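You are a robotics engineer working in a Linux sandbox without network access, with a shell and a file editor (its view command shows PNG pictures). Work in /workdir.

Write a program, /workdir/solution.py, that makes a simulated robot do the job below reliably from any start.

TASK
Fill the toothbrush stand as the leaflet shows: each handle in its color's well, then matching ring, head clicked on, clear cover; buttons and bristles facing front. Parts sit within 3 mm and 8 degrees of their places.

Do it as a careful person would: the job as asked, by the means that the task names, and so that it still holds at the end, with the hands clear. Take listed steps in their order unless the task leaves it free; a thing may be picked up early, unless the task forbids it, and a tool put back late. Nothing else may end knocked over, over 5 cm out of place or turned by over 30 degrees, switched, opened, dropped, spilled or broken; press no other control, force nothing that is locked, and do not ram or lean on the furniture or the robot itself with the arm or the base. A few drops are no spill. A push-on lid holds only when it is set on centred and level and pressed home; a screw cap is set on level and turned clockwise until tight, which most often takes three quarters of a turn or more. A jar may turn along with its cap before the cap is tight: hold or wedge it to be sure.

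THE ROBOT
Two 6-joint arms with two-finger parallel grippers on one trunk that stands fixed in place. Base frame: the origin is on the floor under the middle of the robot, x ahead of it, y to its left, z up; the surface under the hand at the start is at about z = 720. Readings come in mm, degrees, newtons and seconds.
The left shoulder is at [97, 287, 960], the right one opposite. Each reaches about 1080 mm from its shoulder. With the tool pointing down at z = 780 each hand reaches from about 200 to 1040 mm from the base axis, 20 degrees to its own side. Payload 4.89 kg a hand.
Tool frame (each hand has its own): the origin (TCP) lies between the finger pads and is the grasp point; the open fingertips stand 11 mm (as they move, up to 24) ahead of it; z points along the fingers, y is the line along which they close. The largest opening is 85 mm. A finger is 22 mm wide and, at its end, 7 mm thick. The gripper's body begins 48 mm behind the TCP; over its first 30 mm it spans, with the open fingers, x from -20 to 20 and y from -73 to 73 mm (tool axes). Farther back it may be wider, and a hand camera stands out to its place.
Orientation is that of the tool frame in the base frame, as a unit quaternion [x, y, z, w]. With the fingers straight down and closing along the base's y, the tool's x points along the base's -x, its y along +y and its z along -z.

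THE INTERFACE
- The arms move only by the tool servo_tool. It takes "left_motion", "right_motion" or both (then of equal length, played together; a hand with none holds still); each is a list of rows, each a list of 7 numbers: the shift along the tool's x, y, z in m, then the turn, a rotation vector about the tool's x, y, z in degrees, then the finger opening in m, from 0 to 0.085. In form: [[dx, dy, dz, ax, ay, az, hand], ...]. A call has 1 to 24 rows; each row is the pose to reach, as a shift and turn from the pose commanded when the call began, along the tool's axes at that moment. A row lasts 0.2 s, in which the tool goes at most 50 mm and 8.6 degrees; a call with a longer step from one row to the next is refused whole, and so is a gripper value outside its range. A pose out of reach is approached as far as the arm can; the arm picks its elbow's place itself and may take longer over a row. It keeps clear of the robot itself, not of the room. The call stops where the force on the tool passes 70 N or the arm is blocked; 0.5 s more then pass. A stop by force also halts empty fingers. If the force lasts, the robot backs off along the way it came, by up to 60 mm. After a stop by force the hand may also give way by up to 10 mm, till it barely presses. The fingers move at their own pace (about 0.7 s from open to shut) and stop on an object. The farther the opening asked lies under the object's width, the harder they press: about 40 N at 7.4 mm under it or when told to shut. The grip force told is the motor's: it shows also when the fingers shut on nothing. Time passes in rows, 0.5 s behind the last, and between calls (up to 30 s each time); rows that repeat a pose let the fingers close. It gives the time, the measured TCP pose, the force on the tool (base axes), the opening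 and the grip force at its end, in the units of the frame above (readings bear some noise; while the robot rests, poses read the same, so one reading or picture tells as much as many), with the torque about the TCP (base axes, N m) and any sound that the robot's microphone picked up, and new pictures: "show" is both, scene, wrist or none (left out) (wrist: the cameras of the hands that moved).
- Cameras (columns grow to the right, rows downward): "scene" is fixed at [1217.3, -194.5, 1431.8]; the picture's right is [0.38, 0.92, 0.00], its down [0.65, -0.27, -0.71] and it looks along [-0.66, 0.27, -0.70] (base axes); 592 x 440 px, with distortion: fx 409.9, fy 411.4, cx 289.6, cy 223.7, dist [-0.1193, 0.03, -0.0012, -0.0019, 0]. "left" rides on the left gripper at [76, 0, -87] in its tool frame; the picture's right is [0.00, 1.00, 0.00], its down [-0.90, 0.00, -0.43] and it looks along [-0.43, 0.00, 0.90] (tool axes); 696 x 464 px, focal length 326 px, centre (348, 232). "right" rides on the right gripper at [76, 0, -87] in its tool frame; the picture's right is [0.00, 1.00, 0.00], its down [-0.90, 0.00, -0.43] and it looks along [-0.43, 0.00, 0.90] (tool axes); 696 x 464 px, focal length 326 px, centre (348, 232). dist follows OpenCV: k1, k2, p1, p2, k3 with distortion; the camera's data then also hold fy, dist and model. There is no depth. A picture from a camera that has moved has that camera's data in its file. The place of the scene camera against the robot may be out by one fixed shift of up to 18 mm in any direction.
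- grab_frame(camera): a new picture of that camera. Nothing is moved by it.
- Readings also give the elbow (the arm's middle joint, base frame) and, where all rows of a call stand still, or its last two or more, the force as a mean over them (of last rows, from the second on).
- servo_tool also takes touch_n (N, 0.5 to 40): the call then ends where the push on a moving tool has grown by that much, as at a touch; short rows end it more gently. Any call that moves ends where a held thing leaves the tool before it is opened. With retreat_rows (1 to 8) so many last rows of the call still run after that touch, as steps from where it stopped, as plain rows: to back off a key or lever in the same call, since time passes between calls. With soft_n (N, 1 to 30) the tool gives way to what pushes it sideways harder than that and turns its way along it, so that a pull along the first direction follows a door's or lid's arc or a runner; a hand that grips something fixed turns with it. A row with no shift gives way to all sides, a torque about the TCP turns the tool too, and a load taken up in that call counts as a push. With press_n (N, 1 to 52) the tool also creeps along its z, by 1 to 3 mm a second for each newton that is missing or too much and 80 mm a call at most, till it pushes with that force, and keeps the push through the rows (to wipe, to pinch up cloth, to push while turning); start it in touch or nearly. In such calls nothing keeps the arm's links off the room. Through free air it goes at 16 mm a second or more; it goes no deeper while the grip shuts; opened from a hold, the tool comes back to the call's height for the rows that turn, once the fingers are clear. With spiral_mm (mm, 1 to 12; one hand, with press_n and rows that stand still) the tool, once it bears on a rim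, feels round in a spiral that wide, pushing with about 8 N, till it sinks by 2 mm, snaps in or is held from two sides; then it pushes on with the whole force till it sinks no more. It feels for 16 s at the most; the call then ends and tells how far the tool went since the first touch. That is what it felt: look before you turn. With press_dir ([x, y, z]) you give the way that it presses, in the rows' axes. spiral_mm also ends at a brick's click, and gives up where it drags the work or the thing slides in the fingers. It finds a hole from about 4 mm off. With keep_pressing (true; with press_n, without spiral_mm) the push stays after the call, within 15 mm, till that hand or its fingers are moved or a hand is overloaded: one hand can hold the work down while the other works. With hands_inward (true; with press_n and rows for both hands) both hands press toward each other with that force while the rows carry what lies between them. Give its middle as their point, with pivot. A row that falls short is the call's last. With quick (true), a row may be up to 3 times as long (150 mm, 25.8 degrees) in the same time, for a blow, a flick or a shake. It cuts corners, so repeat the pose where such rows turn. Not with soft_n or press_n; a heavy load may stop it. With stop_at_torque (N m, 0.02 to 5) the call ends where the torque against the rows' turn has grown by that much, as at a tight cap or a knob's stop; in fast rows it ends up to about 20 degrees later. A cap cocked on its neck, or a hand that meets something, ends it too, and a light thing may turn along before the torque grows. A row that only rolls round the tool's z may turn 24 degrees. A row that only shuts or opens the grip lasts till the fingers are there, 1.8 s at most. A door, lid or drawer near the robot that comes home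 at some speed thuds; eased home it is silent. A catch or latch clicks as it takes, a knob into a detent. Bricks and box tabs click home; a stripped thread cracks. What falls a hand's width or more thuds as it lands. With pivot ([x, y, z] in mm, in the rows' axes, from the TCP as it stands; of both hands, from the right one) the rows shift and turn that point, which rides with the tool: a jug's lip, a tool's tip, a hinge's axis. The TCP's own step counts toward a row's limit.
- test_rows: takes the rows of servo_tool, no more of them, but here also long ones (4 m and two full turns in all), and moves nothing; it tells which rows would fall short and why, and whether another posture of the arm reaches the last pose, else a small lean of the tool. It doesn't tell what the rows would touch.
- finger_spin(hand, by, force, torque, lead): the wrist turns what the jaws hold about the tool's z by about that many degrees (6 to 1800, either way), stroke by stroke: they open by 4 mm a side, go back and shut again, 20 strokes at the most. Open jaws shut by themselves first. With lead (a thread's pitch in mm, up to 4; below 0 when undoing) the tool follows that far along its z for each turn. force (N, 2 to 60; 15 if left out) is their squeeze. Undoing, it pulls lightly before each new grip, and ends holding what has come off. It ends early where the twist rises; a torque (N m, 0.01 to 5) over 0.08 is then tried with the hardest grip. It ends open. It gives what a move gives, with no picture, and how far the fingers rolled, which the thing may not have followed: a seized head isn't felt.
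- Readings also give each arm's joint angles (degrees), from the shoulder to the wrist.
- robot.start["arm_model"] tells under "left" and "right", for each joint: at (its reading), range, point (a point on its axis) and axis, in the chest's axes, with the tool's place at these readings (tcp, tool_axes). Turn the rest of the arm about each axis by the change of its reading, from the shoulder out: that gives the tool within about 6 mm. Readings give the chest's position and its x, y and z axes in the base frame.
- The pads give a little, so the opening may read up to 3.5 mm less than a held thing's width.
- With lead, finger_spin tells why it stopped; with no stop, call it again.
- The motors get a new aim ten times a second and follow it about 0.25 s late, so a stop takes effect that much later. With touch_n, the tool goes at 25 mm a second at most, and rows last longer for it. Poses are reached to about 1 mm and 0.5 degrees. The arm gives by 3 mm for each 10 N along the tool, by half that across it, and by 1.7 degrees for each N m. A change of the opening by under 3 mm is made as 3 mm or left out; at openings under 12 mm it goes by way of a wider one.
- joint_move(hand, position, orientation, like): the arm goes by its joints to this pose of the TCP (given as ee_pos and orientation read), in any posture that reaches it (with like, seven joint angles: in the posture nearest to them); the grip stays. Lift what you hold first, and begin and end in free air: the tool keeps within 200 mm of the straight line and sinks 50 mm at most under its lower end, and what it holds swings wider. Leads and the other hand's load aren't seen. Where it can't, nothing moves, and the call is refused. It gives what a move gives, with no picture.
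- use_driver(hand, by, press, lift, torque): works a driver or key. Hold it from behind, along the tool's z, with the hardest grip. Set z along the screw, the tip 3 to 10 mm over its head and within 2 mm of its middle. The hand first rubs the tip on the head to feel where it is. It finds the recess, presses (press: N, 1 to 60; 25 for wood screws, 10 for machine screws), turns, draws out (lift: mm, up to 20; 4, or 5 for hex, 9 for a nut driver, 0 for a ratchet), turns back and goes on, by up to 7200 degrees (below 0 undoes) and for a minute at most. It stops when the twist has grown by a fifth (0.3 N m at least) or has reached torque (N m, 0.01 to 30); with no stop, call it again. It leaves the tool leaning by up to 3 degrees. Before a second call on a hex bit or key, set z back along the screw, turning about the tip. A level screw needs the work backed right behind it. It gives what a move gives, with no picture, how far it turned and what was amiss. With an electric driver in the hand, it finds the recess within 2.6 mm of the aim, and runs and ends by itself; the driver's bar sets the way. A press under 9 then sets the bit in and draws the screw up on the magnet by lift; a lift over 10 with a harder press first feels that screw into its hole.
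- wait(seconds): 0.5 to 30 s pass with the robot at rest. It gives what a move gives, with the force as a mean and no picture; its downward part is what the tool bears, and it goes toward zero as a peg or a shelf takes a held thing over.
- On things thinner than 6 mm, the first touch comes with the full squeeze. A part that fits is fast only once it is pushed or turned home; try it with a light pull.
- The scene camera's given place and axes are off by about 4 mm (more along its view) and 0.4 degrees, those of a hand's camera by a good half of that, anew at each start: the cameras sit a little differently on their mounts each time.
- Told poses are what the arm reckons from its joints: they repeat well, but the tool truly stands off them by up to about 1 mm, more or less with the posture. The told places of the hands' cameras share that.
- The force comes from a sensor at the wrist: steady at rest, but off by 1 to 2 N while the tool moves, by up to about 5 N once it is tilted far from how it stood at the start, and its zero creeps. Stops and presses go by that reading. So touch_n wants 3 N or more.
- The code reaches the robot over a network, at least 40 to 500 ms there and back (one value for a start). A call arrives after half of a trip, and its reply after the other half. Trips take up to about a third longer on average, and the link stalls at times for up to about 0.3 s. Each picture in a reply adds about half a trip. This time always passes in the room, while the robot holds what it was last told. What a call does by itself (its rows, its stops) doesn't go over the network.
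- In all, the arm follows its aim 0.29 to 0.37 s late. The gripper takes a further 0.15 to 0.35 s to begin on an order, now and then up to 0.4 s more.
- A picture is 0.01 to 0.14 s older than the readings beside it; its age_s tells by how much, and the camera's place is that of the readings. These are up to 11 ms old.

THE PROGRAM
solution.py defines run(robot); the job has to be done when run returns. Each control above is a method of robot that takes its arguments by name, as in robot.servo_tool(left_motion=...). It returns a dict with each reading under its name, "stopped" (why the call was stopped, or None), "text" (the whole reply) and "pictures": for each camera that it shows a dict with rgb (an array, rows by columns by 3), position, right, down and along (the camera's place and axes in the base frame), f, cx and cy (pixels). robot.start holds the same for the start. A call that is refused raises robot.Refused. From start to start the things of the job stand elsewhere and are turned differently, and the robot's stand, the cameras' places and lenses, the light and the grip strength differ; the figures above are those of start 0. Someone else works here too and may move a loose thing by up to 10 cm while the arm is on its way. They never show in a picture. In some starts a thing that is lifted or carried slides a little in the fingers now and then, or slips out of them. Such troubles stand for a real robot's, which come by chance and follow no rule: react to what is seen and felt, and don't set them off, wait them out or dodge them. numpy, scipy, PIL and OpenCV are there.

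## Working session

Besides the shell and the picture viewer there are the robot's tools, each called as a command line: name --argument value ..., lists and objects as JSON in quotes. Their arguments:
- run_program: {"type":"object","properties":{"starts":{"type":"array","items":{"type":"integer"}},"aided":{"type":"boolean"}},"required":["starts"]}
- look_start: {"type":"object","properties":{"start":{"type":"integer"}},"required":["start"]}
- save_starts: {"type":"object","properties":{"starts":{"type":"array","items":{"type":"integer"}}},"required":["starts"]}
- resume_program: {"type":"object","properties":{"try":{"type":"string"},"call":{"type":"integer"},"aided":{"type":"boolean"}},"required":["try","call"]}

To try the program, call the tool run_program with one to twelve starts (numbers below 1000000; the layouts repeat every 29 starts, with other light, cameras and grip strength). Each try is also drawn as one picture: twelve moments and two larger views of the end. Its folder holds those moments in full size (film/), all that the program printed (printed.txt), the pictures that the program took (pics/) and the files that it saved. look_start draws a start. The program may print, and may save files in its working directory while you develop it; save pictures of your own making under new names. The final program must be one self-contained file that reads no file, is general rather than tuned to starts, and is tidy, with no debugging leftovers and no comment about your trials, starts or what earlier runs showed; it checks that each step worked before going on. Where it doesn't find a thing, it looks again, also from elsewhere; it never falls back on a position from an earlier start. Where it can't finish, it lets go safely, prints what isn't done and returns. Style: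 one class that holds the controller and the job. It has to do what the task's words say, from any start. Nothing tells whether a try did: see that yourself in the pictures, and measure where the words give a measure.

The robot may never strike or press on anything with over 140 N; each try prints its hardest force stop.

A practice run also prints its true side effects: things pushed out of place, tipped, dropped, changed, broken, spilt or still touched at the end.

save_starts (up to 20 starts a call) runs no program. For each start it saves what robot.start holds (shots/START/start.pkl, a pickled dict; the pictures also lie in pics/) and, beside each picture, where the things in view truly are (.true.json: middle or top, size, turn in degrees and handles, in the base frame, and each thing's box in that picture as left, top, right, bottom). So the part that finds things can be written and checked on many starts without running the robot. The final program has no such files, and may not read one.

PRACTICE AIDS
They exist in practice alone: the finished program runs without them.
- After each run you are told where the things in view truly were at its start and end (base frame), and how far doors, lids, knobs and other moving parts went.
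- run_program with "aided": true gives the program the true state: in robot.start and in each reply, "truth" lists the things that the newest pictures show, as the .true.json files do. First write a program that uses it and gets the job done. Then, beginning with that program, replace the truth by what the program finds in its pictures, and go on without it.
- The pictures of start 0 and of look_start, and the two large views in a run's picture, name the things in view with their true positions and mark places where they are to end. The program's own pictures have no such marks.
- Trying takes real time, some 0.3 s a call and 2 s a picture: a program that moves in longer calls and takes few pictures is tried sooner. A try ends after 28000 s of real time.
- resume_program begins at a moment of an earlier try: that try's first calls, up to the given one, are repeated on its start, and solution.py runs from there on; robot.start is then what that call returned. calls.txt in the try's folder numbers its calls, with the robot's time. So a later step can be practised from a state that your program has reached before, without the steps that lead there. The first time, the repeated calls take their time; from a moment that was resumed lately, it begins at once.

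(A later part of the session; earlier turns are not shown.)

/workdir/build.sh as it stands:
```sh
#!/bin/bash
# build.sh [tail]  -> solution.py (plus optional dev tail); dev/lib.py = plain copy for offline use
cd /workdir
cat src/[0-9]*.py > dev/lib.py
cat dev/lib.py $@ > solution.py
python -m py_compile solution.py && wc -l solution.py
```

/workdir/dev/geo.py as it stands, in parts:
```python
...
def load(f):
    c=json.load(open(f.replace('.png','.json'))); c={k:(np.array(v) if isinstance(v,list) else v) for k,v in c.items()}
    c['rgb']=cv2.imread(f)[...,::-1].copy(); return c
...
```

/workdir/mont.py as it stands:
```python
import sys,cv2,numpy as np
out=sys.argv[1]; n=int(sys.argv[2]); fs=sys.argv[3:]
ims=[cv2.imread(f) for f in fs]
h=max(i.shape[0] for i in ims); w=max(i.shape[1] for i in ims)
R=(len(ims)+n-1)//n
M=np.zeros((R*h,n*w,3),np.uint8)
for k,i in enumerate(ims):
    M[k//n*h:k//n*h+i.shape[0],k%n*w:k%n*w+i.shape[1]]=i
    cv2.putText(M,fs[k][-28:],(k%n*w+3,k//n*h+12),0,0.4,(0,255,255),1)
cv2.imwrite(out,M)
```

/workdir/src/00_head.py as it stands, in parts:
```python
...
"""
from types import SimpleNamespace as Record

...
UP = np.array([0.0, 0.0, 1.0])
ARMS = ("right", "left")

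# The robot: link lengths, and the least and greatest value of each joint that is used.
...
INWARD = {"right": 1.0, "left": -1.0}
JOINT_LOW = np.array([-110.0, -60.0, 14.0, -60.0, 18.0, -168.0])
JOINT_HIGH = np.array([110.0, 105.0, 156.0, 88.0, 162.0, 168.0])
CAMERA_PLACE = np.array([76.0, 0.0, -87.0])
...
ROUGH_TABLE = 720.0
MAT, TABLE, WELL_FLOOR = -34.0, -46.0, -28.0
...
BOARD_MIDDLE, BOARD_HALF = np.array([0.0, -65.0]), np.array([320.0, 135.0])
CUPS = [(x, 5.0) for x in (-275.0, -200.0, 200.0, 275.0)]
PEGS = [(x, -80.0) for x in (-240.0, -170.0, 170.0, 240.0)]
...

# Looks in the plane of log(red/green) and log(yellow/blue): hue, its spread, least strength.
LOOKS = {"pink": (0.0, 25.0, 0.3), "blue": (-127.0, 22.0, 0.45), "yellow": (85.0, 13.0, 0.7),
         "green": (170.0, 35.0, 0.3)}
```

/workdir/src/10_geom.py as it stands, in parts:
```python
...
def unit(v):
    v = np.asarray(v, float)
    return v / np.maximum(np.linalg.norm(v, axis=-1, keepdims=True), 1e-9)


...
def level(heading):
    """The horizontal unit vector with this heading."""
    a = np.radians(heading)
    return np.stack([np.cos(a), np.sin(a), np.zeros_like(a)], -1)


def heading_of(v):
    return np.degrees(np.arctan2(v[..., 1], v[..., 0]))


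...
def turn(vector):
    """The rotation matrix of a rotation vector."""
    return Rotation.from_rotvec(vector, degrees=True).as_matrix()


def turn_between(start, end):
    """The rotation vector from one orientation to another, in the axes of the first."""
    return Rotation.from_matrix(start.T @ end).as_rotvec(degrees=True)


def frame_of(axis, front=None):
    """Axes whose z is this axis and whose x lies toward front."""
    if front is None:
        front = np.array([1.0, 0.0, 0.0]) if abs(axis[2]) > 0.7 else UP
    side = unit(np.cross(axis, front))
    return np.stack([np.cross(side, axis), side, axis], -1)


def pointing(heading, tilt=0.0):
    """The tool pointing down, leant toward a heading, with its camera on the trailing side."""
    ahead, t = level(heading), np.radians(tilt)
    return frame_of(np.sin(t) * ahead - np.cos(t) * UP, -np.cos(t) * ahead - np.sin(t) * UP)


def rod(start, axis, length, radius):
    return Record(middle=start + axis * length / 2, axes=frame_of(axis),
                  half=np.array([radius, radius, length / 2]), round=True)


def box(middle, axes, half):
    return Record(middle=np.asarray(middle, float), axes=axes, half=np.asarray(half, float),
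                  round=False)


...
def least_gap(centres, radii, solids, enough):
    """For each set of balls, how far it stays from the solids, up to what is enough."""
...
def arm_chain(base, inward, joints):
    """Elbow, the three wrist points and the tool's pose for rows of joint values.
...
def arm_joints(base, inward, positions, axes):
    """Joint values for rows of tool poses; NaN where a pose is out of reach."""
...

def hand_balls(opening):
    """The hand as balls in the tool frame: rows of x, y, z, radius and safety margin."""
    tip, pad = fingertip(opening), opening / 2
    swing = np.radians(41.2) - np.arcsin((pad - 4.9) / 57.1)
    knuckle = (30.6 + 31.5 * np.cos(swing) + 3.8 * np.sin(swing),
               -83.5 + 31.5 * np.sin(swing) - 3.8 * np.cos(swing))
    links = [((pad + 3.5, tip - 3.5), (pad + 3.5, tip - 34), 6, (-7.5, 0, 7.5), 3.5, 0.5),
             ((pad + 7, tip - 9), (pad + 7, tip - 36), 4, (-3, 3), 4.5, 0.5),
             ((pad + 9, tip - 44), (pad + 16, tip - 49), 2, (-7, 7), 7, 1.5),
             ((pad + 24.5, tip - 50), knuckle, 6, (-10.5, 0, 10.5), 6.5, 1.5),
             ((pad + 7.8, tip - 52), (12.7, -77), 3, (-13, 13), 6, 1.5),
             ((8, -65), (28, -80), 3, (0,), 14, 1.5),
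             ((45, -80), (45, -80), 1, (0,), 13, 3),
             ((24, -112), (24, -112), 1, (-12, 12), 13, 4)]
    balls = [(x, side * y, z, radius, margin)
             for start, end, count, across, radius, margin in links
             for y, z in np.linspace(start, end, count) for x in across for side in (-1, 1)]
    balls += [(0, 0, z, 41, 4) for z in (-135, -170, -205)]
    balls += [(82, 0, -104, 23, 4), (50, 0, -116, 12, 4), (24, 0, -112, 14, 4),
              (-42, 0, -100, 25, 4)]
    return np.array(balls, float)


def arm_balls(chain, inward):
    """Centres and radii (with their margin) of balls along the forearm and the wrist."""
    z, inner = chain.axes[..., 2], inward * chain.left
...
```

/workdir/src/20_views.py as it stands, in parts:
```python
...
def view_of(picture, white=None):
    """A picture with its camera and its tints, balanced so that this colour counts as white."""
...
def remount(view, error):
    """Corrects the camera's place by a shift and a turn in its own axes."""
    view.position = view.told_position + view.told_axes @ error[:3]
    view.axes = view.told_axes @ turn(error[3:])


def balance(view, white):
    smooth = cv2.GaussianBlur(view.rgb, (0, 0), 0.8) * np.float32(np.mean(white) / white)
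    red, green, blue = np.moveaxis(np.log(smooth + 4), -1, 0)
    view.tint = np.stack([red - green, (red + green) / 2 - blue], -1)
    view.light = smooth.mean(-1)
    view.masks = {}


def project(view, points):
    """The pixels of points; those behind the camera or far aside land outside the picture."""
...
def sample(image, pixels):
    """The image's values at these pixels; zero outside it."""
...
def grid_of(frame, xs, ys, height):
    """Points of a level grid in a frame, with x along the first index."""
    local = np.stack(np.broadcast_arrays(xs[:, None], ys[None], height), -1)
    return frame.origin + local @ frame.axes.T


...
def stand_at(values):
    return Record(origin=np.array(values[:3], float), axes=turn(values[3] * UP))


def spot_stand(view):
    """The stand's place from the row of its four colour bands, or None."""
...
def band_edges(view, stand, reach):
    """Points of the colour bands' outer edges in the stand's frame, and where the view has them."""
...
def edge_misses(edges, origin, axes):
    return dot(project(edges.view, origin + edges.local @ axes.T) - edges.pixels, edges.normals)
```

```bash
cd /workdir; python - <<'EOF'
import pickle
st=pickle.load(open('shots/25/start.pkl','rb'))
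for k,v in st.items():
    if k not in('pictures',): print(k, str(v)[:700])
print({k:(v if k!='rgb' else v.shape) for k,v in st['pictures']['left'].items()})
EOF
head -30 runs/006_start0/calls.txt; tail -30 runs/006_start0/printed.txt | cut -c1-260
```

```text
stopped None
text t: 0.0
left_ee_pos: [488.6, 609.9, 1042.9]
left_orientation: [0.0, 1.0, 0.0, 0.0]
left_contact_force: [0.0, 0.0, 0.0]
left_ft_torque: [0.0, 0.0, 0.0]
left_grip_width: 85.2
left_finger_force: 0.1
left_joint angles: [-40.5, -4.0, 0.0, 108.7, 104.6, 90.0, -40.5]
left_elbow: [42.1, 394.9, 1383.8]
right_ee_pos: [470.4, 59.4, 1077.5]
right_orientation: [0.0, 1.0, 0.0, 0.0]
right_contact_force: [0.0, 0.0, 0.0]
right_ft_torque: [0.0, 0.0, 0.0]
right_grip_width: 85.2
right_finger_force: 0.0
right_joint angles: [37.2, 17.4, 0.0, 79.3, 96.7, 90.0, 37.2]
right_elbow: [157.0, -337.0, 1365.1]
chest position: [0.0, -0.2, 959.9]
chest axes: [[1.0, 0.0, 0.0], [0.0, 1.0, 0.0], [0.0, 0.0, 1.0]]
t 0.0
left_ee_pos [488.6, 609.9, 1042.9]
left_orientation [0.0, 1.0, 0.0, 0.0]
left_contact_force [0.0, 0.0, 0.0]
left_ft_torque [0.0, 0.0, 0.0]
left_grip_width 85.2
left_finger_force 0.1
left_joint angles [-40.5, -4.0, 0.0, 108.7, 104.6, 90.0, -40.5]
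left_elbow [42.1, 394.9, 1383.8]
right_ee_pos [470.4, 59.4, 1077.5]
right_orientation [0.0, 1.0, 0.0, 0.0]
right_contact_force [0.0, 0.0, 0.0]
right_ft_torque [0.0, 0.0, 0.0]
right_grip_width 85.2
right_finger_force 0.0
right_joint angles [37.2, 17.4, 0.0, 79.3, 96.7, 90.0, 37.2]
right_elbow [157.0, -337.0, 1365.1]
chest position [0.0, -0.2, 959.9]
chest axes [[1.0, 0.0, 0.0], [0.0, 1.0, 0.0], [0.0, 0.0, 1.0]]
arm_model {'left': {'at': [-40.49, -4.05, 0.0, 108.66, 104.6, 90.04, -40.51], 'range': [[-170.0, 170.0], [-95.0, 112.0], [0.0, 0.0], [2.0, 164.0], [-66.0, 273.0], [-170.0, 170.0], [-175.0, 175.0]], 'point': [[60.0, 420.0, 0.0], [149.6, 315.1, 0.0], [149.6, 315.1, 0.0], [41.7, 395.2, 423.9], [330.2, 641.5, 325.1], [412.7, 544.9, 325.1], [488.7, 609.9, 225.0]], 'axis': [[0.0, 0.0, -1.0], [-0.6494, 0.7605, 0.0], [0.0, 0.0, 0.0], [-0.6494, 0.7605, 0.0], [0.6494, -0.7605, 0.0], [0.7605, 0.6494, -0.0002], [0.0006, -0.0004, 1.0]], 'slides': [False, False, False, False, False, False, False], 'tcp': [488.6, 610.0, 83.0], 'tool_axes': [[-1.0, 0.0003, 0.0006], [0.0003, 1.0, 0.0004], [-0.0006, 0.0004, -1.0]]}, 'r
{'position': array([ 412.2,  609.6, 1129.5]), 'right': array([-2.e-04,  1.e+00, -2.e-04]), 'down': array([9.030e-01, 3.000e-04, 4.297e-01]), 'along': array([ 4.297e-01, -2.000e-04, -9.030e-01]), 'f': 326.0, 'cx': 348.0, 'cy': 232.0, 'age_s': 0.034, 'rgb': (464, 696, 3)}
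1 1.7 s servo_tool
2 5.7 s servo_tool
3 7.2 s servo_tool
4 8.7 s servo_tool
5 10.2 s servo_tool
6 11.1 s servo_tool
7 12.9 s servo_tool
8 13.8 s servo_tool
9 16.3 s servo_tool
10 17.7 s servo_tool
11 19.1 s servo_tool
12 19.2 s grab_frame
13 21.5 s servo_tool
14 23.2 s servo_tool
15 24.3 s servo_tool
16 25.6 s servo_tool
17 27.3 s servo_tool
18 29.7 s servo_tool
19 33.4 s servo_tool
20 36.9 s servo_tool
21 39.6 s servo_tool
22 43.0 s servo_tool
23 45.0 s servo_tool
24 46.1 s servo_tool
25 47.8 s servo_tool
26 49.3 s servo_tool
27 50.4 s servo_tool
28 50.5 s grab_frame
29 51.9 s servo_tool
30 53.4 s servo_tool
open t 49.3 p [648.9 108.4 889.2] err [ 0.   0.  -0.1] aerr [0. 0. 0.] F [0.0, 0.1, 0.2] w 35.6 0.0 []
up t 50.4 p [648.5 112.5 930.1] err [-0.5 -0.5  0.1] aerr [ 0.  -0.2  0. ] F [-0.1, 0.3, -0.1] w 35.6 0.0 []
    blue sonic handle [649.0, 113.0, 809.0] 0.0 0 [738.0, 879.0]
    blue name ring [648.0, 113.0, 857.0] -124.0 0 [853.0, 861.0]
at head t 53.4 p [710.2  12.1 800.1] err [ 0.2 -0.4  0.1] aerr [ 0.2 -0.1 -0.3] F [-0.4, 0.1, 0.3] w 35.6 0.1 []
grip t 54.8 p [710.3  12.1 800.3] err [ 0.3 -0.4  0.3] aerr [ 0.2 -0.1 -0.3] F [-0.5, 0.1, 0.6] w 11.2 39.7 []
lift t 56.9 p [710.2  12.2 830.4] err [ 0.2 -0.3  0.4] aerr [ 0.2 -0.1 -0.3] F [0.4, 0.1, 0.2] w 11.2 40.0 []
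look t 65.8 p [ 449.    50.8 1137.5] err [-1.  -0.3  0.3] aerr [-0.   0.2 -0.1] F [-1.7, 1.5, 0.8] w 85.1 0.1 []
    sonic brush head [590.0, 13.0, 768.0] 25.0 0 [732.0, 804.0]
    sonic brush head [650.0, 13.0, 768.0] -40.0 0 [732.0, 804.0]
    sonic brush head [500.0, -52.0, 1016.0] 0.0 1 [980.0, 1052.0]
    sonic brush head [770.0, 13.0, 768.0] 55.0 0 [732.0, 804.0]
over t 76.2 p [650.2 108.8 949.9] err [ 1.2 -4.2 -5.1] aerr [-1.2 -0.1 -0.2] F [-0.6, -0.3, 0.0] w 11.2 40.0 []
on t 77.5 p [650.7 108.8 948. ] err [ 1.7 -4.2 33. ] aerr [-1.2 -0.1 -0.3] F [-0.1, 0.1, 1.3] w 11.2 40.1 ["stopped in row 1 (right hand): the force on the tool changed by as much as was asked; the commanded pose now lies on the row's line, as far along as t"]
    pink sonic handle [880.0, 118.0, 803.0] -30.0 0 [732.0, 873.0]
    pink name ring [418.0, -52.0, 736.0] -86.0 0 [732.0, 740.0]
    brush cover [435.0, 213.0, 763.0] 174.0 0 [720.0, 806.0]
    blue sonic handle [649.0, 113.0, 809.0] 0.0 0 [738.0, 879.0]
    blue name ring [648.0, 113.0, 857.0] -124.0 0 [853.0, 861.0]
    brush cover [359.0, 198.0, 763.0] 30.0 0 [720.0, 806.0]
    yellow sonic handle [955.0, 118.0, 803.0] 60.0 0 [732.0, 873.0]
    yellow name ring [342.0, 115.0, 724.0] -77.0 0 [720.0, 728.0]
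    brush cover [838.0, 169.0, 775.0] 101.0 0 [732.0, 818.0]
    green sonic handle [405.0, 118.0, 803.0] -55.0 0 [732.0, 873.0]
    green name ring [815.0, -37.0, 736.0] 0.0 0 [732.0, 740.0]
    brush cover [982.0, -15.0, 775.0] 59.0 0 [732.0, 818.0]
    sonic brush head [590.0, 13.0, 768.0] 25.0 0 [732.0, 804.0]
    sonic brush head [650.0, 13.0, 768.0] -40.0 0 [732.0, 804.0]
    sonic brush head [650.0, 108.0, 915.0] 0.0 1 [879.0, 951.0]
    sonic brush head [770.0, 13.0, 768.0] 55.0 0 [732.0, 804.0]
```

```bash
cd /workdir; cat >> src/20_views.py <<'EOF'


def fit_camera(views, stand, touch):
    """The camera's mounting error and the stand's place that explain the bands in these views.

    touch is the height of the stand's top as the fingers felt it, or None.
    """
    def misses(values):
        fitted = stand_at(values[6:])
        for view in views:
            remount(view, values[:6])
        felt = (values[8] - touch) / 0.02 if touch else 0.0
        return np.concatenate([edge_misses(e, fitted.origin, fitted.axes) for e in edges]
                              + [values[:6] / (8, 8, 8, 1.5, 1.5, 1.5), [felt]])

    values = np.r_[np.zeros(6), stand.origin, heading_of(stand.axes[:, 0])]
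    for reach in (7, 4, 2):
        edges = [band_edges(view, stand_at(values[6:]), reach) for view in views]
        fit = least_squares(misses, values, loss="soft_l1", f_scale=0.15 * reach)
        values = fit.x
    if len(fit.fun) < 200 or np.median(np.abs(misses(values))) > 0.5:
        return None
    return values[:6], stand_at(values[6:])


def white_of(view, stand):
    """The colour of the stand's white top in this view."""
    points = grid_of(stand, np.array([-124.0, -62, 0, 62, 124]), np.array([-20.0, 0, 20]), 0.0)
    return np.median(sample(view.rgb, project(view, points)).reshape(-1, 3), axis=0) + 1
EOF
cat > src/50_class.py <<'EOF'


# ---------------------------------------------------------------- the controller and the job

class StandFiller:
    """Finds the stand and the parts with the cameras and puts the parts together."""

    def __init__(self, robot):
        self.robot = robot
        self.state = dict(robot.start)
        self.hands = [
            Record(name=name, inward=INWARD[name], opening=85.0, held=None, stand=None,
                   base=np.add(self.state["chest position"], model["point"][0]),
                   error=np.zeros(6), white=None, views=[], touch=None)
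            for name, model in self.state["arm_model"].items()]
        self.stand = None
        self.leaflet = None
        self.parts = []
        self.views = []

    # ------------------------------------------------------------ moving

    def pose(self, hand):
        return (np.array(self.state[f"{hand.name}_ee_pos"], float),
                Rotation.from_quat(self.state[f"{hand.name}_orientation"]).as_matrix())

    def joints(self, hand):
        position, axes = self.pose(hand)
        return arm_joints(hand.base, hand.inward, position[None], axes[None])[0]

    def follow(self, hand, positions, axes, **options):
        """Takes the tool through these poses; False if a touch or a block stopped it."""
        poses = list(zip(positions, axes))
        while poses:
            here, frame = self.pose(hand)
            rows = []
            for position, orientation in poses[:24]:
                spin = turn_between(frame, orientation)
                if rows and np.linalg.norm(spin) > 120:
                    break
                rows.append([*(position - here) @ frame / 1000, *spin, hand.opening / 1000])
            del poses[:len(rows)]
            motion = {f"{hand.name}_motion": np.array(rows).tolist()}
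            self.state.update(self.robot.servo_tool(**motion, **options))
            if self.state["stopped"]:
                return False
        return True

    def move(self, hand, position, axes=None, step=25.0, **options):
        """A straight move of the tool."""
        here, frame = self.pose(hand)
        spin = np.zeros(3) if axes is None else turn_between(frame, axes)
        count = int(max(np.linalg.norm(position - here) / step, np.linalg.norm(spin) / 6)) + 1
        shares = np.minimum(np.arange(1, count + 2) / count, 1)[:, None]
        return self.follow(hand, here + shares * (position - here), frame @ turn(shares * spin),
                           **options)

    def settle(self, hand, position, axes, within=0.35):
        """Moves to a pose in free air and corrects what the arm misses it by."""
        for _ in range(4):
            here, frame = self.pose(hand)
            if (np.linalg.norm(here - position) < within
                    and np.linalg.norm(turn_between(frame, axes)) < 0.8 * within):
                break
            if not self.move(hand, position, axes):
                return False
        return np.linalg.norm(self.pose(hand)[0] - position) < 2 + within

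    def set_fingers(self, hand, opening):
        """Opens or shuts the fingers and tells their width."""
        hand.opening = float(opening)
        motion = {f"{hand.name}_motion": [[0.0] * 6 + [opening / 1000]] * 2}
        self.state.update(self.robot.servo_tool(**motion))
        return self.state[f"{hand.name}_grip_width"]

    # ------------------------------------------------------------ keeping clear

    def furniture(self, hand):
        """What stands still while this hand works: the robot, the table and the board."""
        other = self.hands[hand is self.hands[0]]
        chain = arm_chain(other.base, other.inward, self.joints(other)[None])
        spine = [other.base, chain.elbow[0], chain.first[0], chain.second[0], chain.third[0],
                 chain.position[0]]
        solids = [rod(a - 60 * unit(b - a), unit(b - a), np.linalg.norm(b - a) + 120, radius)
                  for a, b, radius in zip(spine, spine[1:], (210, 85, 70, 70, 110))]
        solids.append(box((10, 0, 750), np.eye(3), (140, 565, 50)))
        solids += [rod(each.base - 160 * UP, UP, 230, 80) for each in self.hands]
        if self.leaflet is None:
            return solids + [box((700, 0, ROUGH_TABLE), np.eye(3), (900, 1500, 275))]
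        return solids + board_solids(self.stand) + [self.leaflet]

    def obstacles(self, hand, leaving_out=()):
        solids = self.furniture(hand)
        for part in self.parts:
            if not any(part is other for other in leaving_out):
                solids += solids_of(part)
        return solids

    def route(self, hand, goal):
        """Joint values that lead to the goal clear of everything, lifting the arm as needed."""
        start, solids = self.joints(hand), self.obstacles(hand)
        balls = hand_balls(hand.opening, hand.held)
        raising = np.array([0.0, -1, 0, 0, 0, 0])
        best, least = None, 0.0
        for first, last in sorted(product((0, 4, 9, 15, 24, 36), repeat=2), key=sum):
            path = joint_path(hand, [start, start + first * raising, goal + last * raising, goal])
            gaps = clearance(hand, path, balls, solids, TRAVEL_GAP)
            steps = np.arange(len(path))
            wanted = np.minimum(gaps[0] + 1.5 * steps, gaps[-1] + 1.5 * steps[::-1])
            spare = (gaps / np.clip(wanted, 0.1, TRAVEL_GAP))[1:].min()
            if spare > least:
                best, least = path, spare
            if spare > 0.95:
                break
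        return best

    def travel(self, hand, position, axes, within=1.5):
        """Takes the tool to a pose by a clear way; False if there is none."""
        goal = arm_joints(hand.base, hand.inward, position[None], axes[None])[0]
        path = self.route(hand, goal) if in_range(goal) else None
        if path is None:
            return False
        chain = arm_chain(hand.base, hand.inward, np.vstack([path[2::2], goal, goal]))
        return (self.follow(hand, chain.position, chain.axes)
                and self.settle(hand, position, axes, within))

    def park(self, hand):
        """Lifts the hand and swings it aside from the stand."""
        toward = heading_of(self.stand.origin - hand.base) if self.stand else hand.inward * 35
        heading = np.clip(toward - hand.inward * 65, -70, 70)
        return self.travel(hand, hand.base + 480 * level(heading) + 200 * UP, pointing(heading), 8)

    # ------------------------------------------------------------ looking

    def look(self, hand):
        """A new picture of the hand's camera, with the fingers masked out."""
        view = view_of(self.robot.grab_frame(camera=hand.name)["pictures"][hand.name], hand.white)
        remount(view, hand.error)
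        view.tool = position, axes = self.pose(hand)
        balls = hand_balls(self.state[f"{hand.name}_grip_width"])
        centres = position + balls[balls[:, 2] > -90, :3] @ axes.T
        sizes = (balls[balls[:, 2] > -90, 3] + 2.5) / ((centres - view.position) @ view.axes[:, 2])
        for pixel, size in zip(project(view, centres), sizes):
            if size > 0 and abs(pixel - view.centre).max() < 600:
                cv2.circle(view.free, tuple(int(p) for p in pixel), int(size * view.focal[0]), 0, -1)
        return view

    def look_from(self, hand, eye, target, heading):
        """A picture of the target from as near to the eye point as the arm gets, or None."""
        inward = unit((hand.base - eye) * (1, 1, 0))
        choices = np.array(list(product(np.arange(0, 400, 40.0), np.arange(-180, 180, 15.0))))
        eyes = eye + choices[:, :1] * inward
        axes = frame_of(unit(target - eyes), -level(heading + choices[:, 1])) @ turn((0, 14, 0))
        positions = eyes - axes @ CAMERA_PLACE
        joints = arm_joints(hand.base, hand.inward, positions, axes)
        gaps = clearance(hand, joints, hand_balls(hand.opening, hand.held), self.obstacles(hand), 15)
        cost = choices[:, 0] + 2.5 * np.minimum(abs(choices[:, 1]), 200 - abs(choices[:, 1]))
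        for index in np.argsort(np.where(gaps < 15, np.inf, cost))[:min(3, np.sum(gaps >= 15))]:
            if self.travel(hand, positions[index], axes[index], 8):
                return self.look(hand)
        return None

    def on_stand(self, x, y, z):
        return self.stand.origin + self.stand.axes @ (x, y, z)

    def find_stand(self):
        """Finds the stand roughly: in the first pictures, else in new ones from elsewhere."""
        pictures = self.state["pictures"]
        views = [view_of(pictures[name]) for name in ("right", "left", "scene")]
        self.stand = next(filter(None, map(spot_stand, views)), None)
        for hand in self.hands:
            self.move(hand, self.pose(hand)[0] * (1, 1, 0) + (ROUGH_TABLE + 380) * UP)
        for hand, swing in product(self.hands, (0, 35, -35)):
            if self.stand is None:
                heading = hand.inward * (15 + swing)
                target = hand.base + 650 * level(heading) - 200 * UP
                view = self.look_from(hand, target - 200 * level(heading) + 480 * UP, target, heading)
                self.stand = view and spot_stand(view)
        return self.stand is not None

    def survey(self, hand):
        """Pictures of the whole work place from all sides."""
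        facing = heading_of(self.stand.axes[:, 0])
        views = [self.look_from(hand, self.on_stand(*eye, 420), self.on_stand(*target, MAT),
                                facing + heading) for eye, target, heading in SURVEY]
        self.views = [view for view in views if view]

    def calibrate(self, hand):
        """Fits the hand's camera to its pictures of the stand."""
        rough = hand.stand or next(filter(None, map(spot_stand, hand.views)), None)
        fit = rough and fit_camera(hand.views, rough, hand.touch)
        if not fit:
            return False
        hand.error, hand.stand = fit
        hand.white = np.median([white_of(view, hand.stand) for view in hand.views], axis=0)
        for view in hand.views:
            balance(view, hand.white)
        return True
EOF
python - <<'EOF'
s=open('/workdir/src/00_head.py').read()
s=s.replace("from types import","from itertools import product\nfrom types import")
s=s.replace('ARMS = ("right", "left")\n','')
s+='''
# Survey pictures: where the camera stands, what it looks at and which way it faces.
SURVEY = [((-380, -20), (-230, -20), 0), ((-190, -360), (-170, -150), 90),
          ((190, -360), (170, -150), 90), ((360, -60), (230, -20), 180),
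          ((170, 200), (170, 60), -90), ((0, -30), (0, 20), 0), ((-190, 230), (-170, 60), -90)]
TRAVEL_GAP = 22.0
'''
open('/workdir/src/00_head.py','w').write(s)
s=open('/workdir/src/10_geom.py').read()
s=s.replace('''def hand_balls(opening):
    """The hand as balls in the tool frame: rows of x, y, z, radius and safety margin."""''','''def hand_balls(opening, held=None):
    """The hand and what it holds as balls in the tool frame: x, y, z, radius, safety margin."""''')
s=s.replace('''    links = [((pad + 3.5, tip - 3.5)''','''    links = [((pad + 1, tip - 1), (pad + 6, tip - 1), 2, (-10, -3.5, 3.5, 10), 1, 0.5),
             ((pad + 3.5, tip - 3.5)''')
s=s.replace('''    balls += [(82, 0, -104, 23, 4), (50, 0, -116, 12, 4), (24, 0, -112, 14, 4),
              (-42, 0, -100, 25, 4)]
    return np.array(balls, float)
''','''    balls += [(82, 0, -104, 23, 4), (50, 0, -116, 12, 4), (24, 0, -112, 14, 4),
              (-42, 0, -100, 25, 4)]
    for low, high, radius in SHAPES[held.kind] if held else ():
        balls += [(*held.foot + along * held.axes[:, 2], radius, 1)
                  for along in np.linspace(low + min(radius, 4), high - 4, int(high - low) // 9 + 1)]
    return np.array(balls, float)
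''')
s+='''

def in_range(joints):
    return ((joints > JOINT_LOW) & (joints < JOINT_HIGH)).all(-1)


def clearance(hand, joints, balls, solids, enough):
    """For rows of joint values, the gap that hand and arm keep; minus infinity out of range."""
    gaps = np.full(len(joints), -np.inf)
    usable = in_range(joints)
    if usable.any():
        chain = arm_chain(hand.base, hand.inward, joints[usable])
        centres = chain.position[:, None] + balls[:, :3] @ chain.axes.transpose(0, 2, 1)
        arm, thickness = arm_balls(chain, hand.inward)
        camera = chain.position + chain.axes @ (82, 0, -104)
        own = np.linalg.norm(arm[:, :10] - camera[:, None], axis=-1) - thickness[:10] - 30
        gaps[usable] = np.minimum.reduce([
            least_gap(centres, balls[:, 3] + balls[:, 4], solids, enough),
            least_gap(arm, thickness, solids, enough), np.where(own.min(1) > 0, enough, -1)])
    return gaps


def joint_path(hand, corners):
    """Joint values along straight legs, so close that the tool goes half a row between them."""
    path = [corners[0][None]]
    for start, end in zip(corners, corners[1:]):
        chain = arm_chain(hand.base, hand.inward, np.linspace(start, end, 13))
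        shift = np.linalg.norm(np.diff(chain.position, axis=0), axis=1).max()
        spin = max(np.linalg.norm(turn_between(a, b)) for a, b in zip(chain.axes, chain.axes[1:]))
        count = int(12 * max(shift / 18, spin / 3.5)) + 1
        path.append(np.linspace(start, end, count + 1)[1:])
    return np.vstack(path)


# ---------------------------------------------------------------- the things' shapes

def solids_of(part):
    axis = part.axes[:, 2]
    return [rod(part.foot + low * axis, axis, high - low, radius)
            for low, high, radius in SHAPES[part.kind]]


def board_solids(stand):
    """The table, the board, the stand, and the board's cups and pegs."""
    def place(x, y, z):
        return stand.origin + stand.axes @ (x, y, z)

    return ([box(place(0, 0, TABLE - 50), stand.axes, (900, 900, 50)),
             box(place(*BOARD_MIDDLE, MAT - 20), stand.axes, (*BOARD_HALF, 20)),
             box(place(0, 0, -30), stand.axes, (134, 34, 30))]
            + [rod(place(x, y, MAT), UP, 16, 19.5) for x, y in CUPS]
            + [rod(place(x, y, MAT), UP, 12, 10.5) for x, y in PEGS])
'''
open('/workdir/src/10_geom.py','w').write(s)
s=open('/workdir/src/00_head.py').read()
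s=s.replace('''
# Looks in''','''
# The parts as stacks of cylinders: from and to which height, and the radius.
SHAPES = {"handle": [(0, 115, 13.5), (115, 123, 5.5), (123, 141, 2.0)],
          "ring": [(0, 8, 10.25)],
          "head": [(0, 26, 6.85), (26, 50, 4.5), (50, 72, 7.5)],
          "cover": [(0, 86, 13.25)]}

# Looks in''')
open('/workdir/src/00_head.py','w').write(s)
EOF
cat > dev/tail_survey.py <<'EOF'


def run(robot):
    import pickle, time
    np.set_printoptions(precision=2, suppress=True, linewidth=200)
    job = StandFiller(robot)
    print('stand', job.find_stand(), job.stand.origin)
    hand, other = sorted(job.hands, key=lambda h: np.linalg.norm(job.on_stand(0, -100, 0) - h.base))
    print('park', job.park(other))
    job.survey(hand)
    hand.views = list(job.views)
    t = time.time()
    print(len(job.views), job.calibrate(hand), hand.error, hand.stand.origin, hand.white, time.time() - t, job.state['t'])
    for v in job.views:
        print((v.position - hand.stand.origin) @ hand.stand.axes, v.axes[:, 2])
        v.rgb = v.rgb.astype(np.uint8); v.free = v.free.astype(np.uint8); v.masks = {}; v.tint = v.light = None
    pickle.dump(dict(views=job.views, hand=hand), open('survey.pkl', 'wb'))
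EOF
./build.sh dev/tail_survey.py
```

```text
655 solution.py
```

run_program --starts '[0,25]'

```text
start 0: the program ran to its end; ended at 42 s after 19 calls; force stops 0; side effects: none; picture: runs/011_start0/film.png
truly, at the start (base frame, mm): pink sonic handle middle [880.0, 118.0, 803.0], turned -30.0 degrees; pink name ring middle [418.0, -52.0, 736.0], turned -86.0 degrees; brush cover middle [435.0, 213.0, 763.0], turned 174.0 degrees; blue sonic handle middle [480.0, 118.0, 803.0], turned 40.0 degrees; blue name ring middle [836.0, -139.0, 724.0], turned 175.0 degrees; brush cover middle [359.0, 198.0, 763.0], turned 30.0 degrees; yellow sonic handle middle [955.0, 118.0, 803.0], turned 60.0 degrees; yellow name ring middle [342.0, 115.0, 724.0], turned -77.0 degrees; brush cover middle [838.0, 169.0, 775.0], turned 101.0 degrees; green sonic handle middle [405.0, 118.0, 803.0], turned -55.0 degrees; green name ring middle [815.0, -37.0, 736.0], turned 0.0 degrees; brush cover middle [982.0, -15.0, 775.0], turned 59.0 degrees; sonic brush head middle [590.0, 13.0, 768.0], turned 25.0 degrees; sonic brush head middle [650.0, 13.0, 768.0], turned -40.0 degrees; sonic brush head middle [710.0, 12.0, 768.0], turned 10.0 degrees; sonic brush head middle [770.0, 13.0, 768.0], turned 55.0 degrees
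truly, at the end (base frame, mm): pink sonic handle middle [880.0, 118.0, 803.0], turned -30.0 degrees; pink name ring middle [418.0, -52.0, 736.0], turned -86.0 degrees; brush cover middle [435.0, 213.0, 763.0], turned 174.0 degrees; blue sonic handle middle [480.0, 118.0, 803.0], turned 40.0 degrees; blue name ring middle [836.0, -139.0, 724.0], turned 175.0 degrees; brush cover middle [359.0, 198.0, 763.0], turned 30.0 degrees; yellow sonic handle middle [955.0, 118.0, 803.0], turned 60.0 degrees; yellow name ring middle [342.0, 115.0, 724.0], turned -77.0 degrees; brush cover middle [838.0, 169.0, 775.0], turned 101.0 degrees; green sonic handle middle [405.0, 118.0, 803.0], turned -55.0 degrees; green name ring middle [815.0, -37.0, 736.0], turned 0.0 degrees; brush cover middle [982.0, -15.0, 775.0], turned 59.0 degrees; sonic brush head middle [590.0, 13.0, 768.0], turned 25.0 degrees; sonic brush head middle [650.0, 13.0, 768.0], turned -40.0 degrees; sonic brush head middle [710.0, 12.0, 768.0], turned 10.0 degrees; sonic brush head middle [770.0, 13.0, 768.0], turned 55.0 degrees
stand True [684.5 120.  766. ]
park True
7 True [-4.08  0.31 -0.8  -0.11  0.16  0.2 ] [679.9  112.87 765.83] [255.96 256.   255.96] 0.49077558517456055 41.7
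[-375.    -17.38  420.9 ] [ 0.5   0.01 -0.87]
[-181.35 -353.03  421.65] [ 0.03  0.59 -0.81]
[  75.67 -250.62  422.32] [ 0.2   0.42 -0.88]
[251.79  -6.7  420.31] [-0.24 -0.01 -0.97]
[172.19 207.57 420.63] [-0.   -0.48 -0.88]
[  4.85 -26.51 420.05] [ 0.2   0.11 -0.97]
[-190.08  236.46  422.05] [ 0.04 -0.53 -0.85]

start 25: the program ran to its end; ended at 42 s after 19 calls; force stops 0; side effects: none; picture: runs/011_start25/film.png
truly, at the start (base frame, mm): pink sonic handle middle [716.0, 670.0, 803.0], turned 15.0 degrees; pink name ring middle [592.0, 261.0, 736.0], turned 95.0 degrees; brush cover middle [523.0, 313.0, 775.0], turned -125.0 degrees; blue sonic handle middle [433.0, 387.0, 803.0], turned 85.0 degrees; blue name ring middle [846.0, 540.0, 736.0], turned 15.0 degrees; brush cover middle [250.0, 348.0, 733.0], turned -90.0 degrees; yellow sonic handle middle [769.0, 723.0, 803.0], turned 105.0 degrees; yellow name ring middle [618.0, 354.0, 736.0], turned 44.0 degrees; brush cover middle [586.0, 624.0, 775.0], turned -35.0 degrees; green sonic handle middle [380.0, 334.0, 803.0], turned -10.0 degrees; green name ring middle [779.0, 515.0, 736.0], turned 45.0 degrees; brush cover middle [580.0, 698.0, 733.0], turned 50.0 degrees; sonic brush head middle [585.0, 391.0, 768.0], turned 70.0 degrees; sonic brush head middle [627.0, 433.0, 768.0], turned 5.0 degrees; sonic brush head middle [670.0, 476.0, 768.0], turned 55.0 degrees; sonic brush head middle [712.0, 518.0, 768.0], turned 100.0 degrees
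truly, at the end (base frame, mm): pink sonic handle middle [716.0, 670.0, 803.0], turned 15.0 degrees; pink name ring middle [592.0, 261.0, 736.0], turned 95.0 degrees; brush cover middle [523.0, 313.0, 775.0], turned -125.0 degrees; blue sonic handle middle [433.0, 387.0, 803.0], turned 85.0 degrees; blue name ring middle [846.0, 540.0, 736.0], turned 15.0 degrees; brush cover middle [250.0, 348.0, 733.0], turned -90.0 degrees; yellow sonic handle middle [769.0, 723.0, 803.0], turned 105.0 degrees; yellow name ring middle [618.0, 354.0, 736.0], turned 44.0 degrees; brush cover middle [586.0, 624.0, 775.0], turned -35.0 degrees; green sonic handle middle [380.0, 334.0, 803.0], turned -10.0 degrees; green name ring middle [779.0, 515.0, 736.0], turned 45.0 degrees; brush cover middle [580.0, 698.0, 733.0], turned 50.0 degrees; sonic brush head middle [585.0, 391.0, 768.0], turned 70.0 degrees; sonic brush head middle [627.0, 433.0, 768.0], turned 5.0 degrees; sonic brush head middle [670.0, 476.0, 768.0], turned 55.0 degrees; sonic brush head middle [712.0, 518.0, 768.0], turned 100.0 degrees
stand True [578. 525. 766.]
park True
7 True [-0.51  1.11 -1.26  0.29  0.15 -0.1 ] [576.76 525.08 766.42] [174.11 169.78 153.37] 0.4648404121398926 41.7
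[-378.7   -20.16  420.42] [ 0.35  0.35 -0.87]
[-189.74 -361.16  419.97] [-0.39  0.44 -0.81]
[ 162.84 -329.56  419.89] [-0.41  0.35 -0.84]
[360.23 -60.4  419.65] [-0.38 -0.27 -0.89]
[169.15 197.56 421.81] [ 0.34 -0.33 -0.88]
[  1.22 -30.44 421.07] [ 0.06  0.21 -0.98]
[-189.9   228.36  420.01] [ 0.4  -0.34 -0.85]
```

```bash
cd /workdir; ls runs/011_start0 runs/011_start0/pics; python mont.py pics/m.png 3 $(ls runs/011_start0/pics/0*_right.png | tail -7) $(ls runs/011_start25/pics/0*_left.png | tail -2)
```

```text
runs/011_start0:
calls.txt
film
film.png
pics
printed.txt
solution.py
survey.pkl

runs/011_start0/pics:
000_left.json
000_left.png
000_right.json
000_right.png
000_scene.json
000_scene.png
006_left.json
006_left.png
009_left.json
009_left.png
011_left.json
011_left.png
017_left.json
017_left.png
019_left.json
019_left.png
022_left.json
022_left.png
024_left.json
024_left.png
```

View /workdir/pics/m.png

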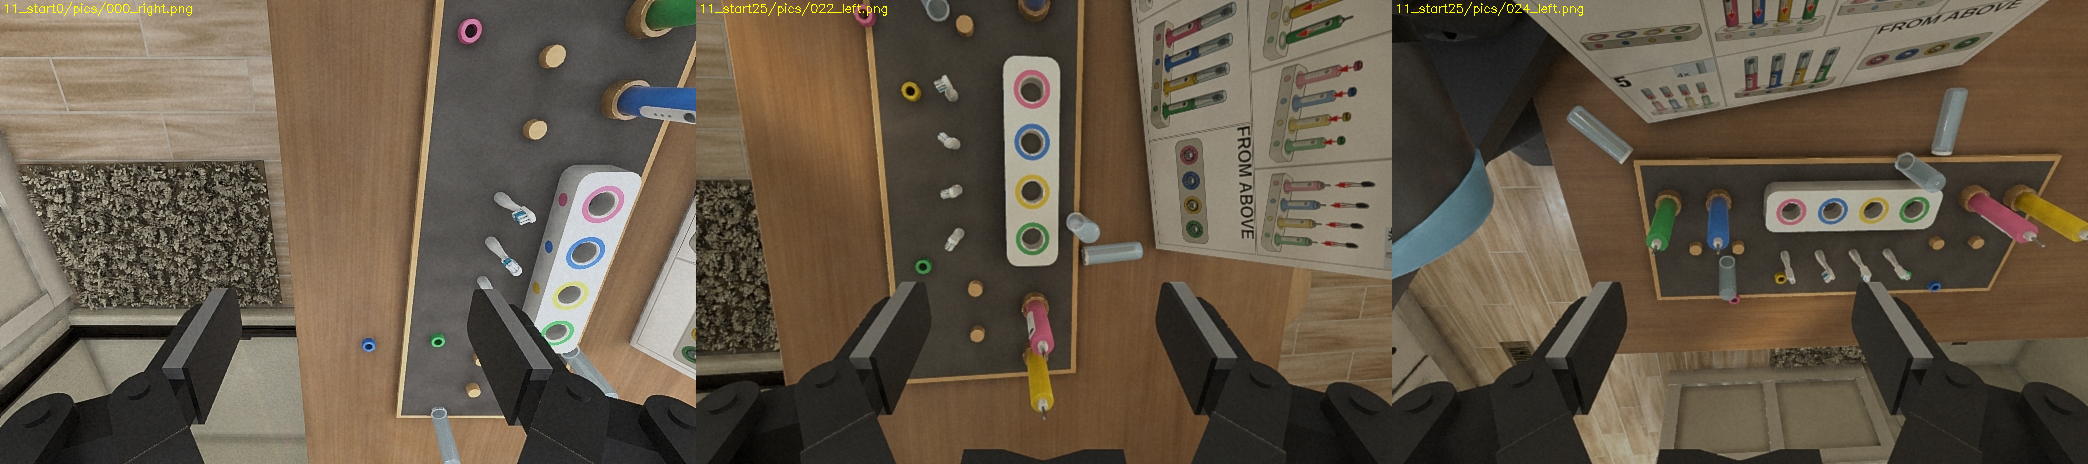

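```bash
cd /workdir; python - <<'EOF'
s=open('src/20_views.py').read()
i=s.index('def white_of')
s=s[:i]+'''def grey_of(view, stand):
    """The colour of the board's grey mat in this view."""
    points = grid_of(stand, np.arange(-300, 301, 20.0), np.arange(-180, -50, 15.0), MAT)
    pixels = project(view, points)
    colours = sample(view.rgb, pixels)[sample(view.free, pixels) > 0.99]
    return np.median(colours / (colours.mean(-1, keepdims=True) + 1), axis=0)
'''
open('src/20_views.py','w').write(s)
s=open('src/50_class.py').read()
s=s.replace("white_of(view, hand.stand)","grey_of(view, hand.stand)")
open('src/50_class.py','w').write(s)
s=open('dev/tail_survey.py').read()
s=s.replace("        print((v.position - hand.stand.origin) @ hand.stand.axes, v.axes[:, 2])\n","")
s=s.replace("print('stand', job.find_stand(), job.stand.origin)","job.find_stand()").replace("print('park', job.park(other))","job.park(other)")
open('dev/tail_survey.py','w').write(s)
EOF
./build.sh dev/tail_survey.py
```

```text
656 solution.py
```

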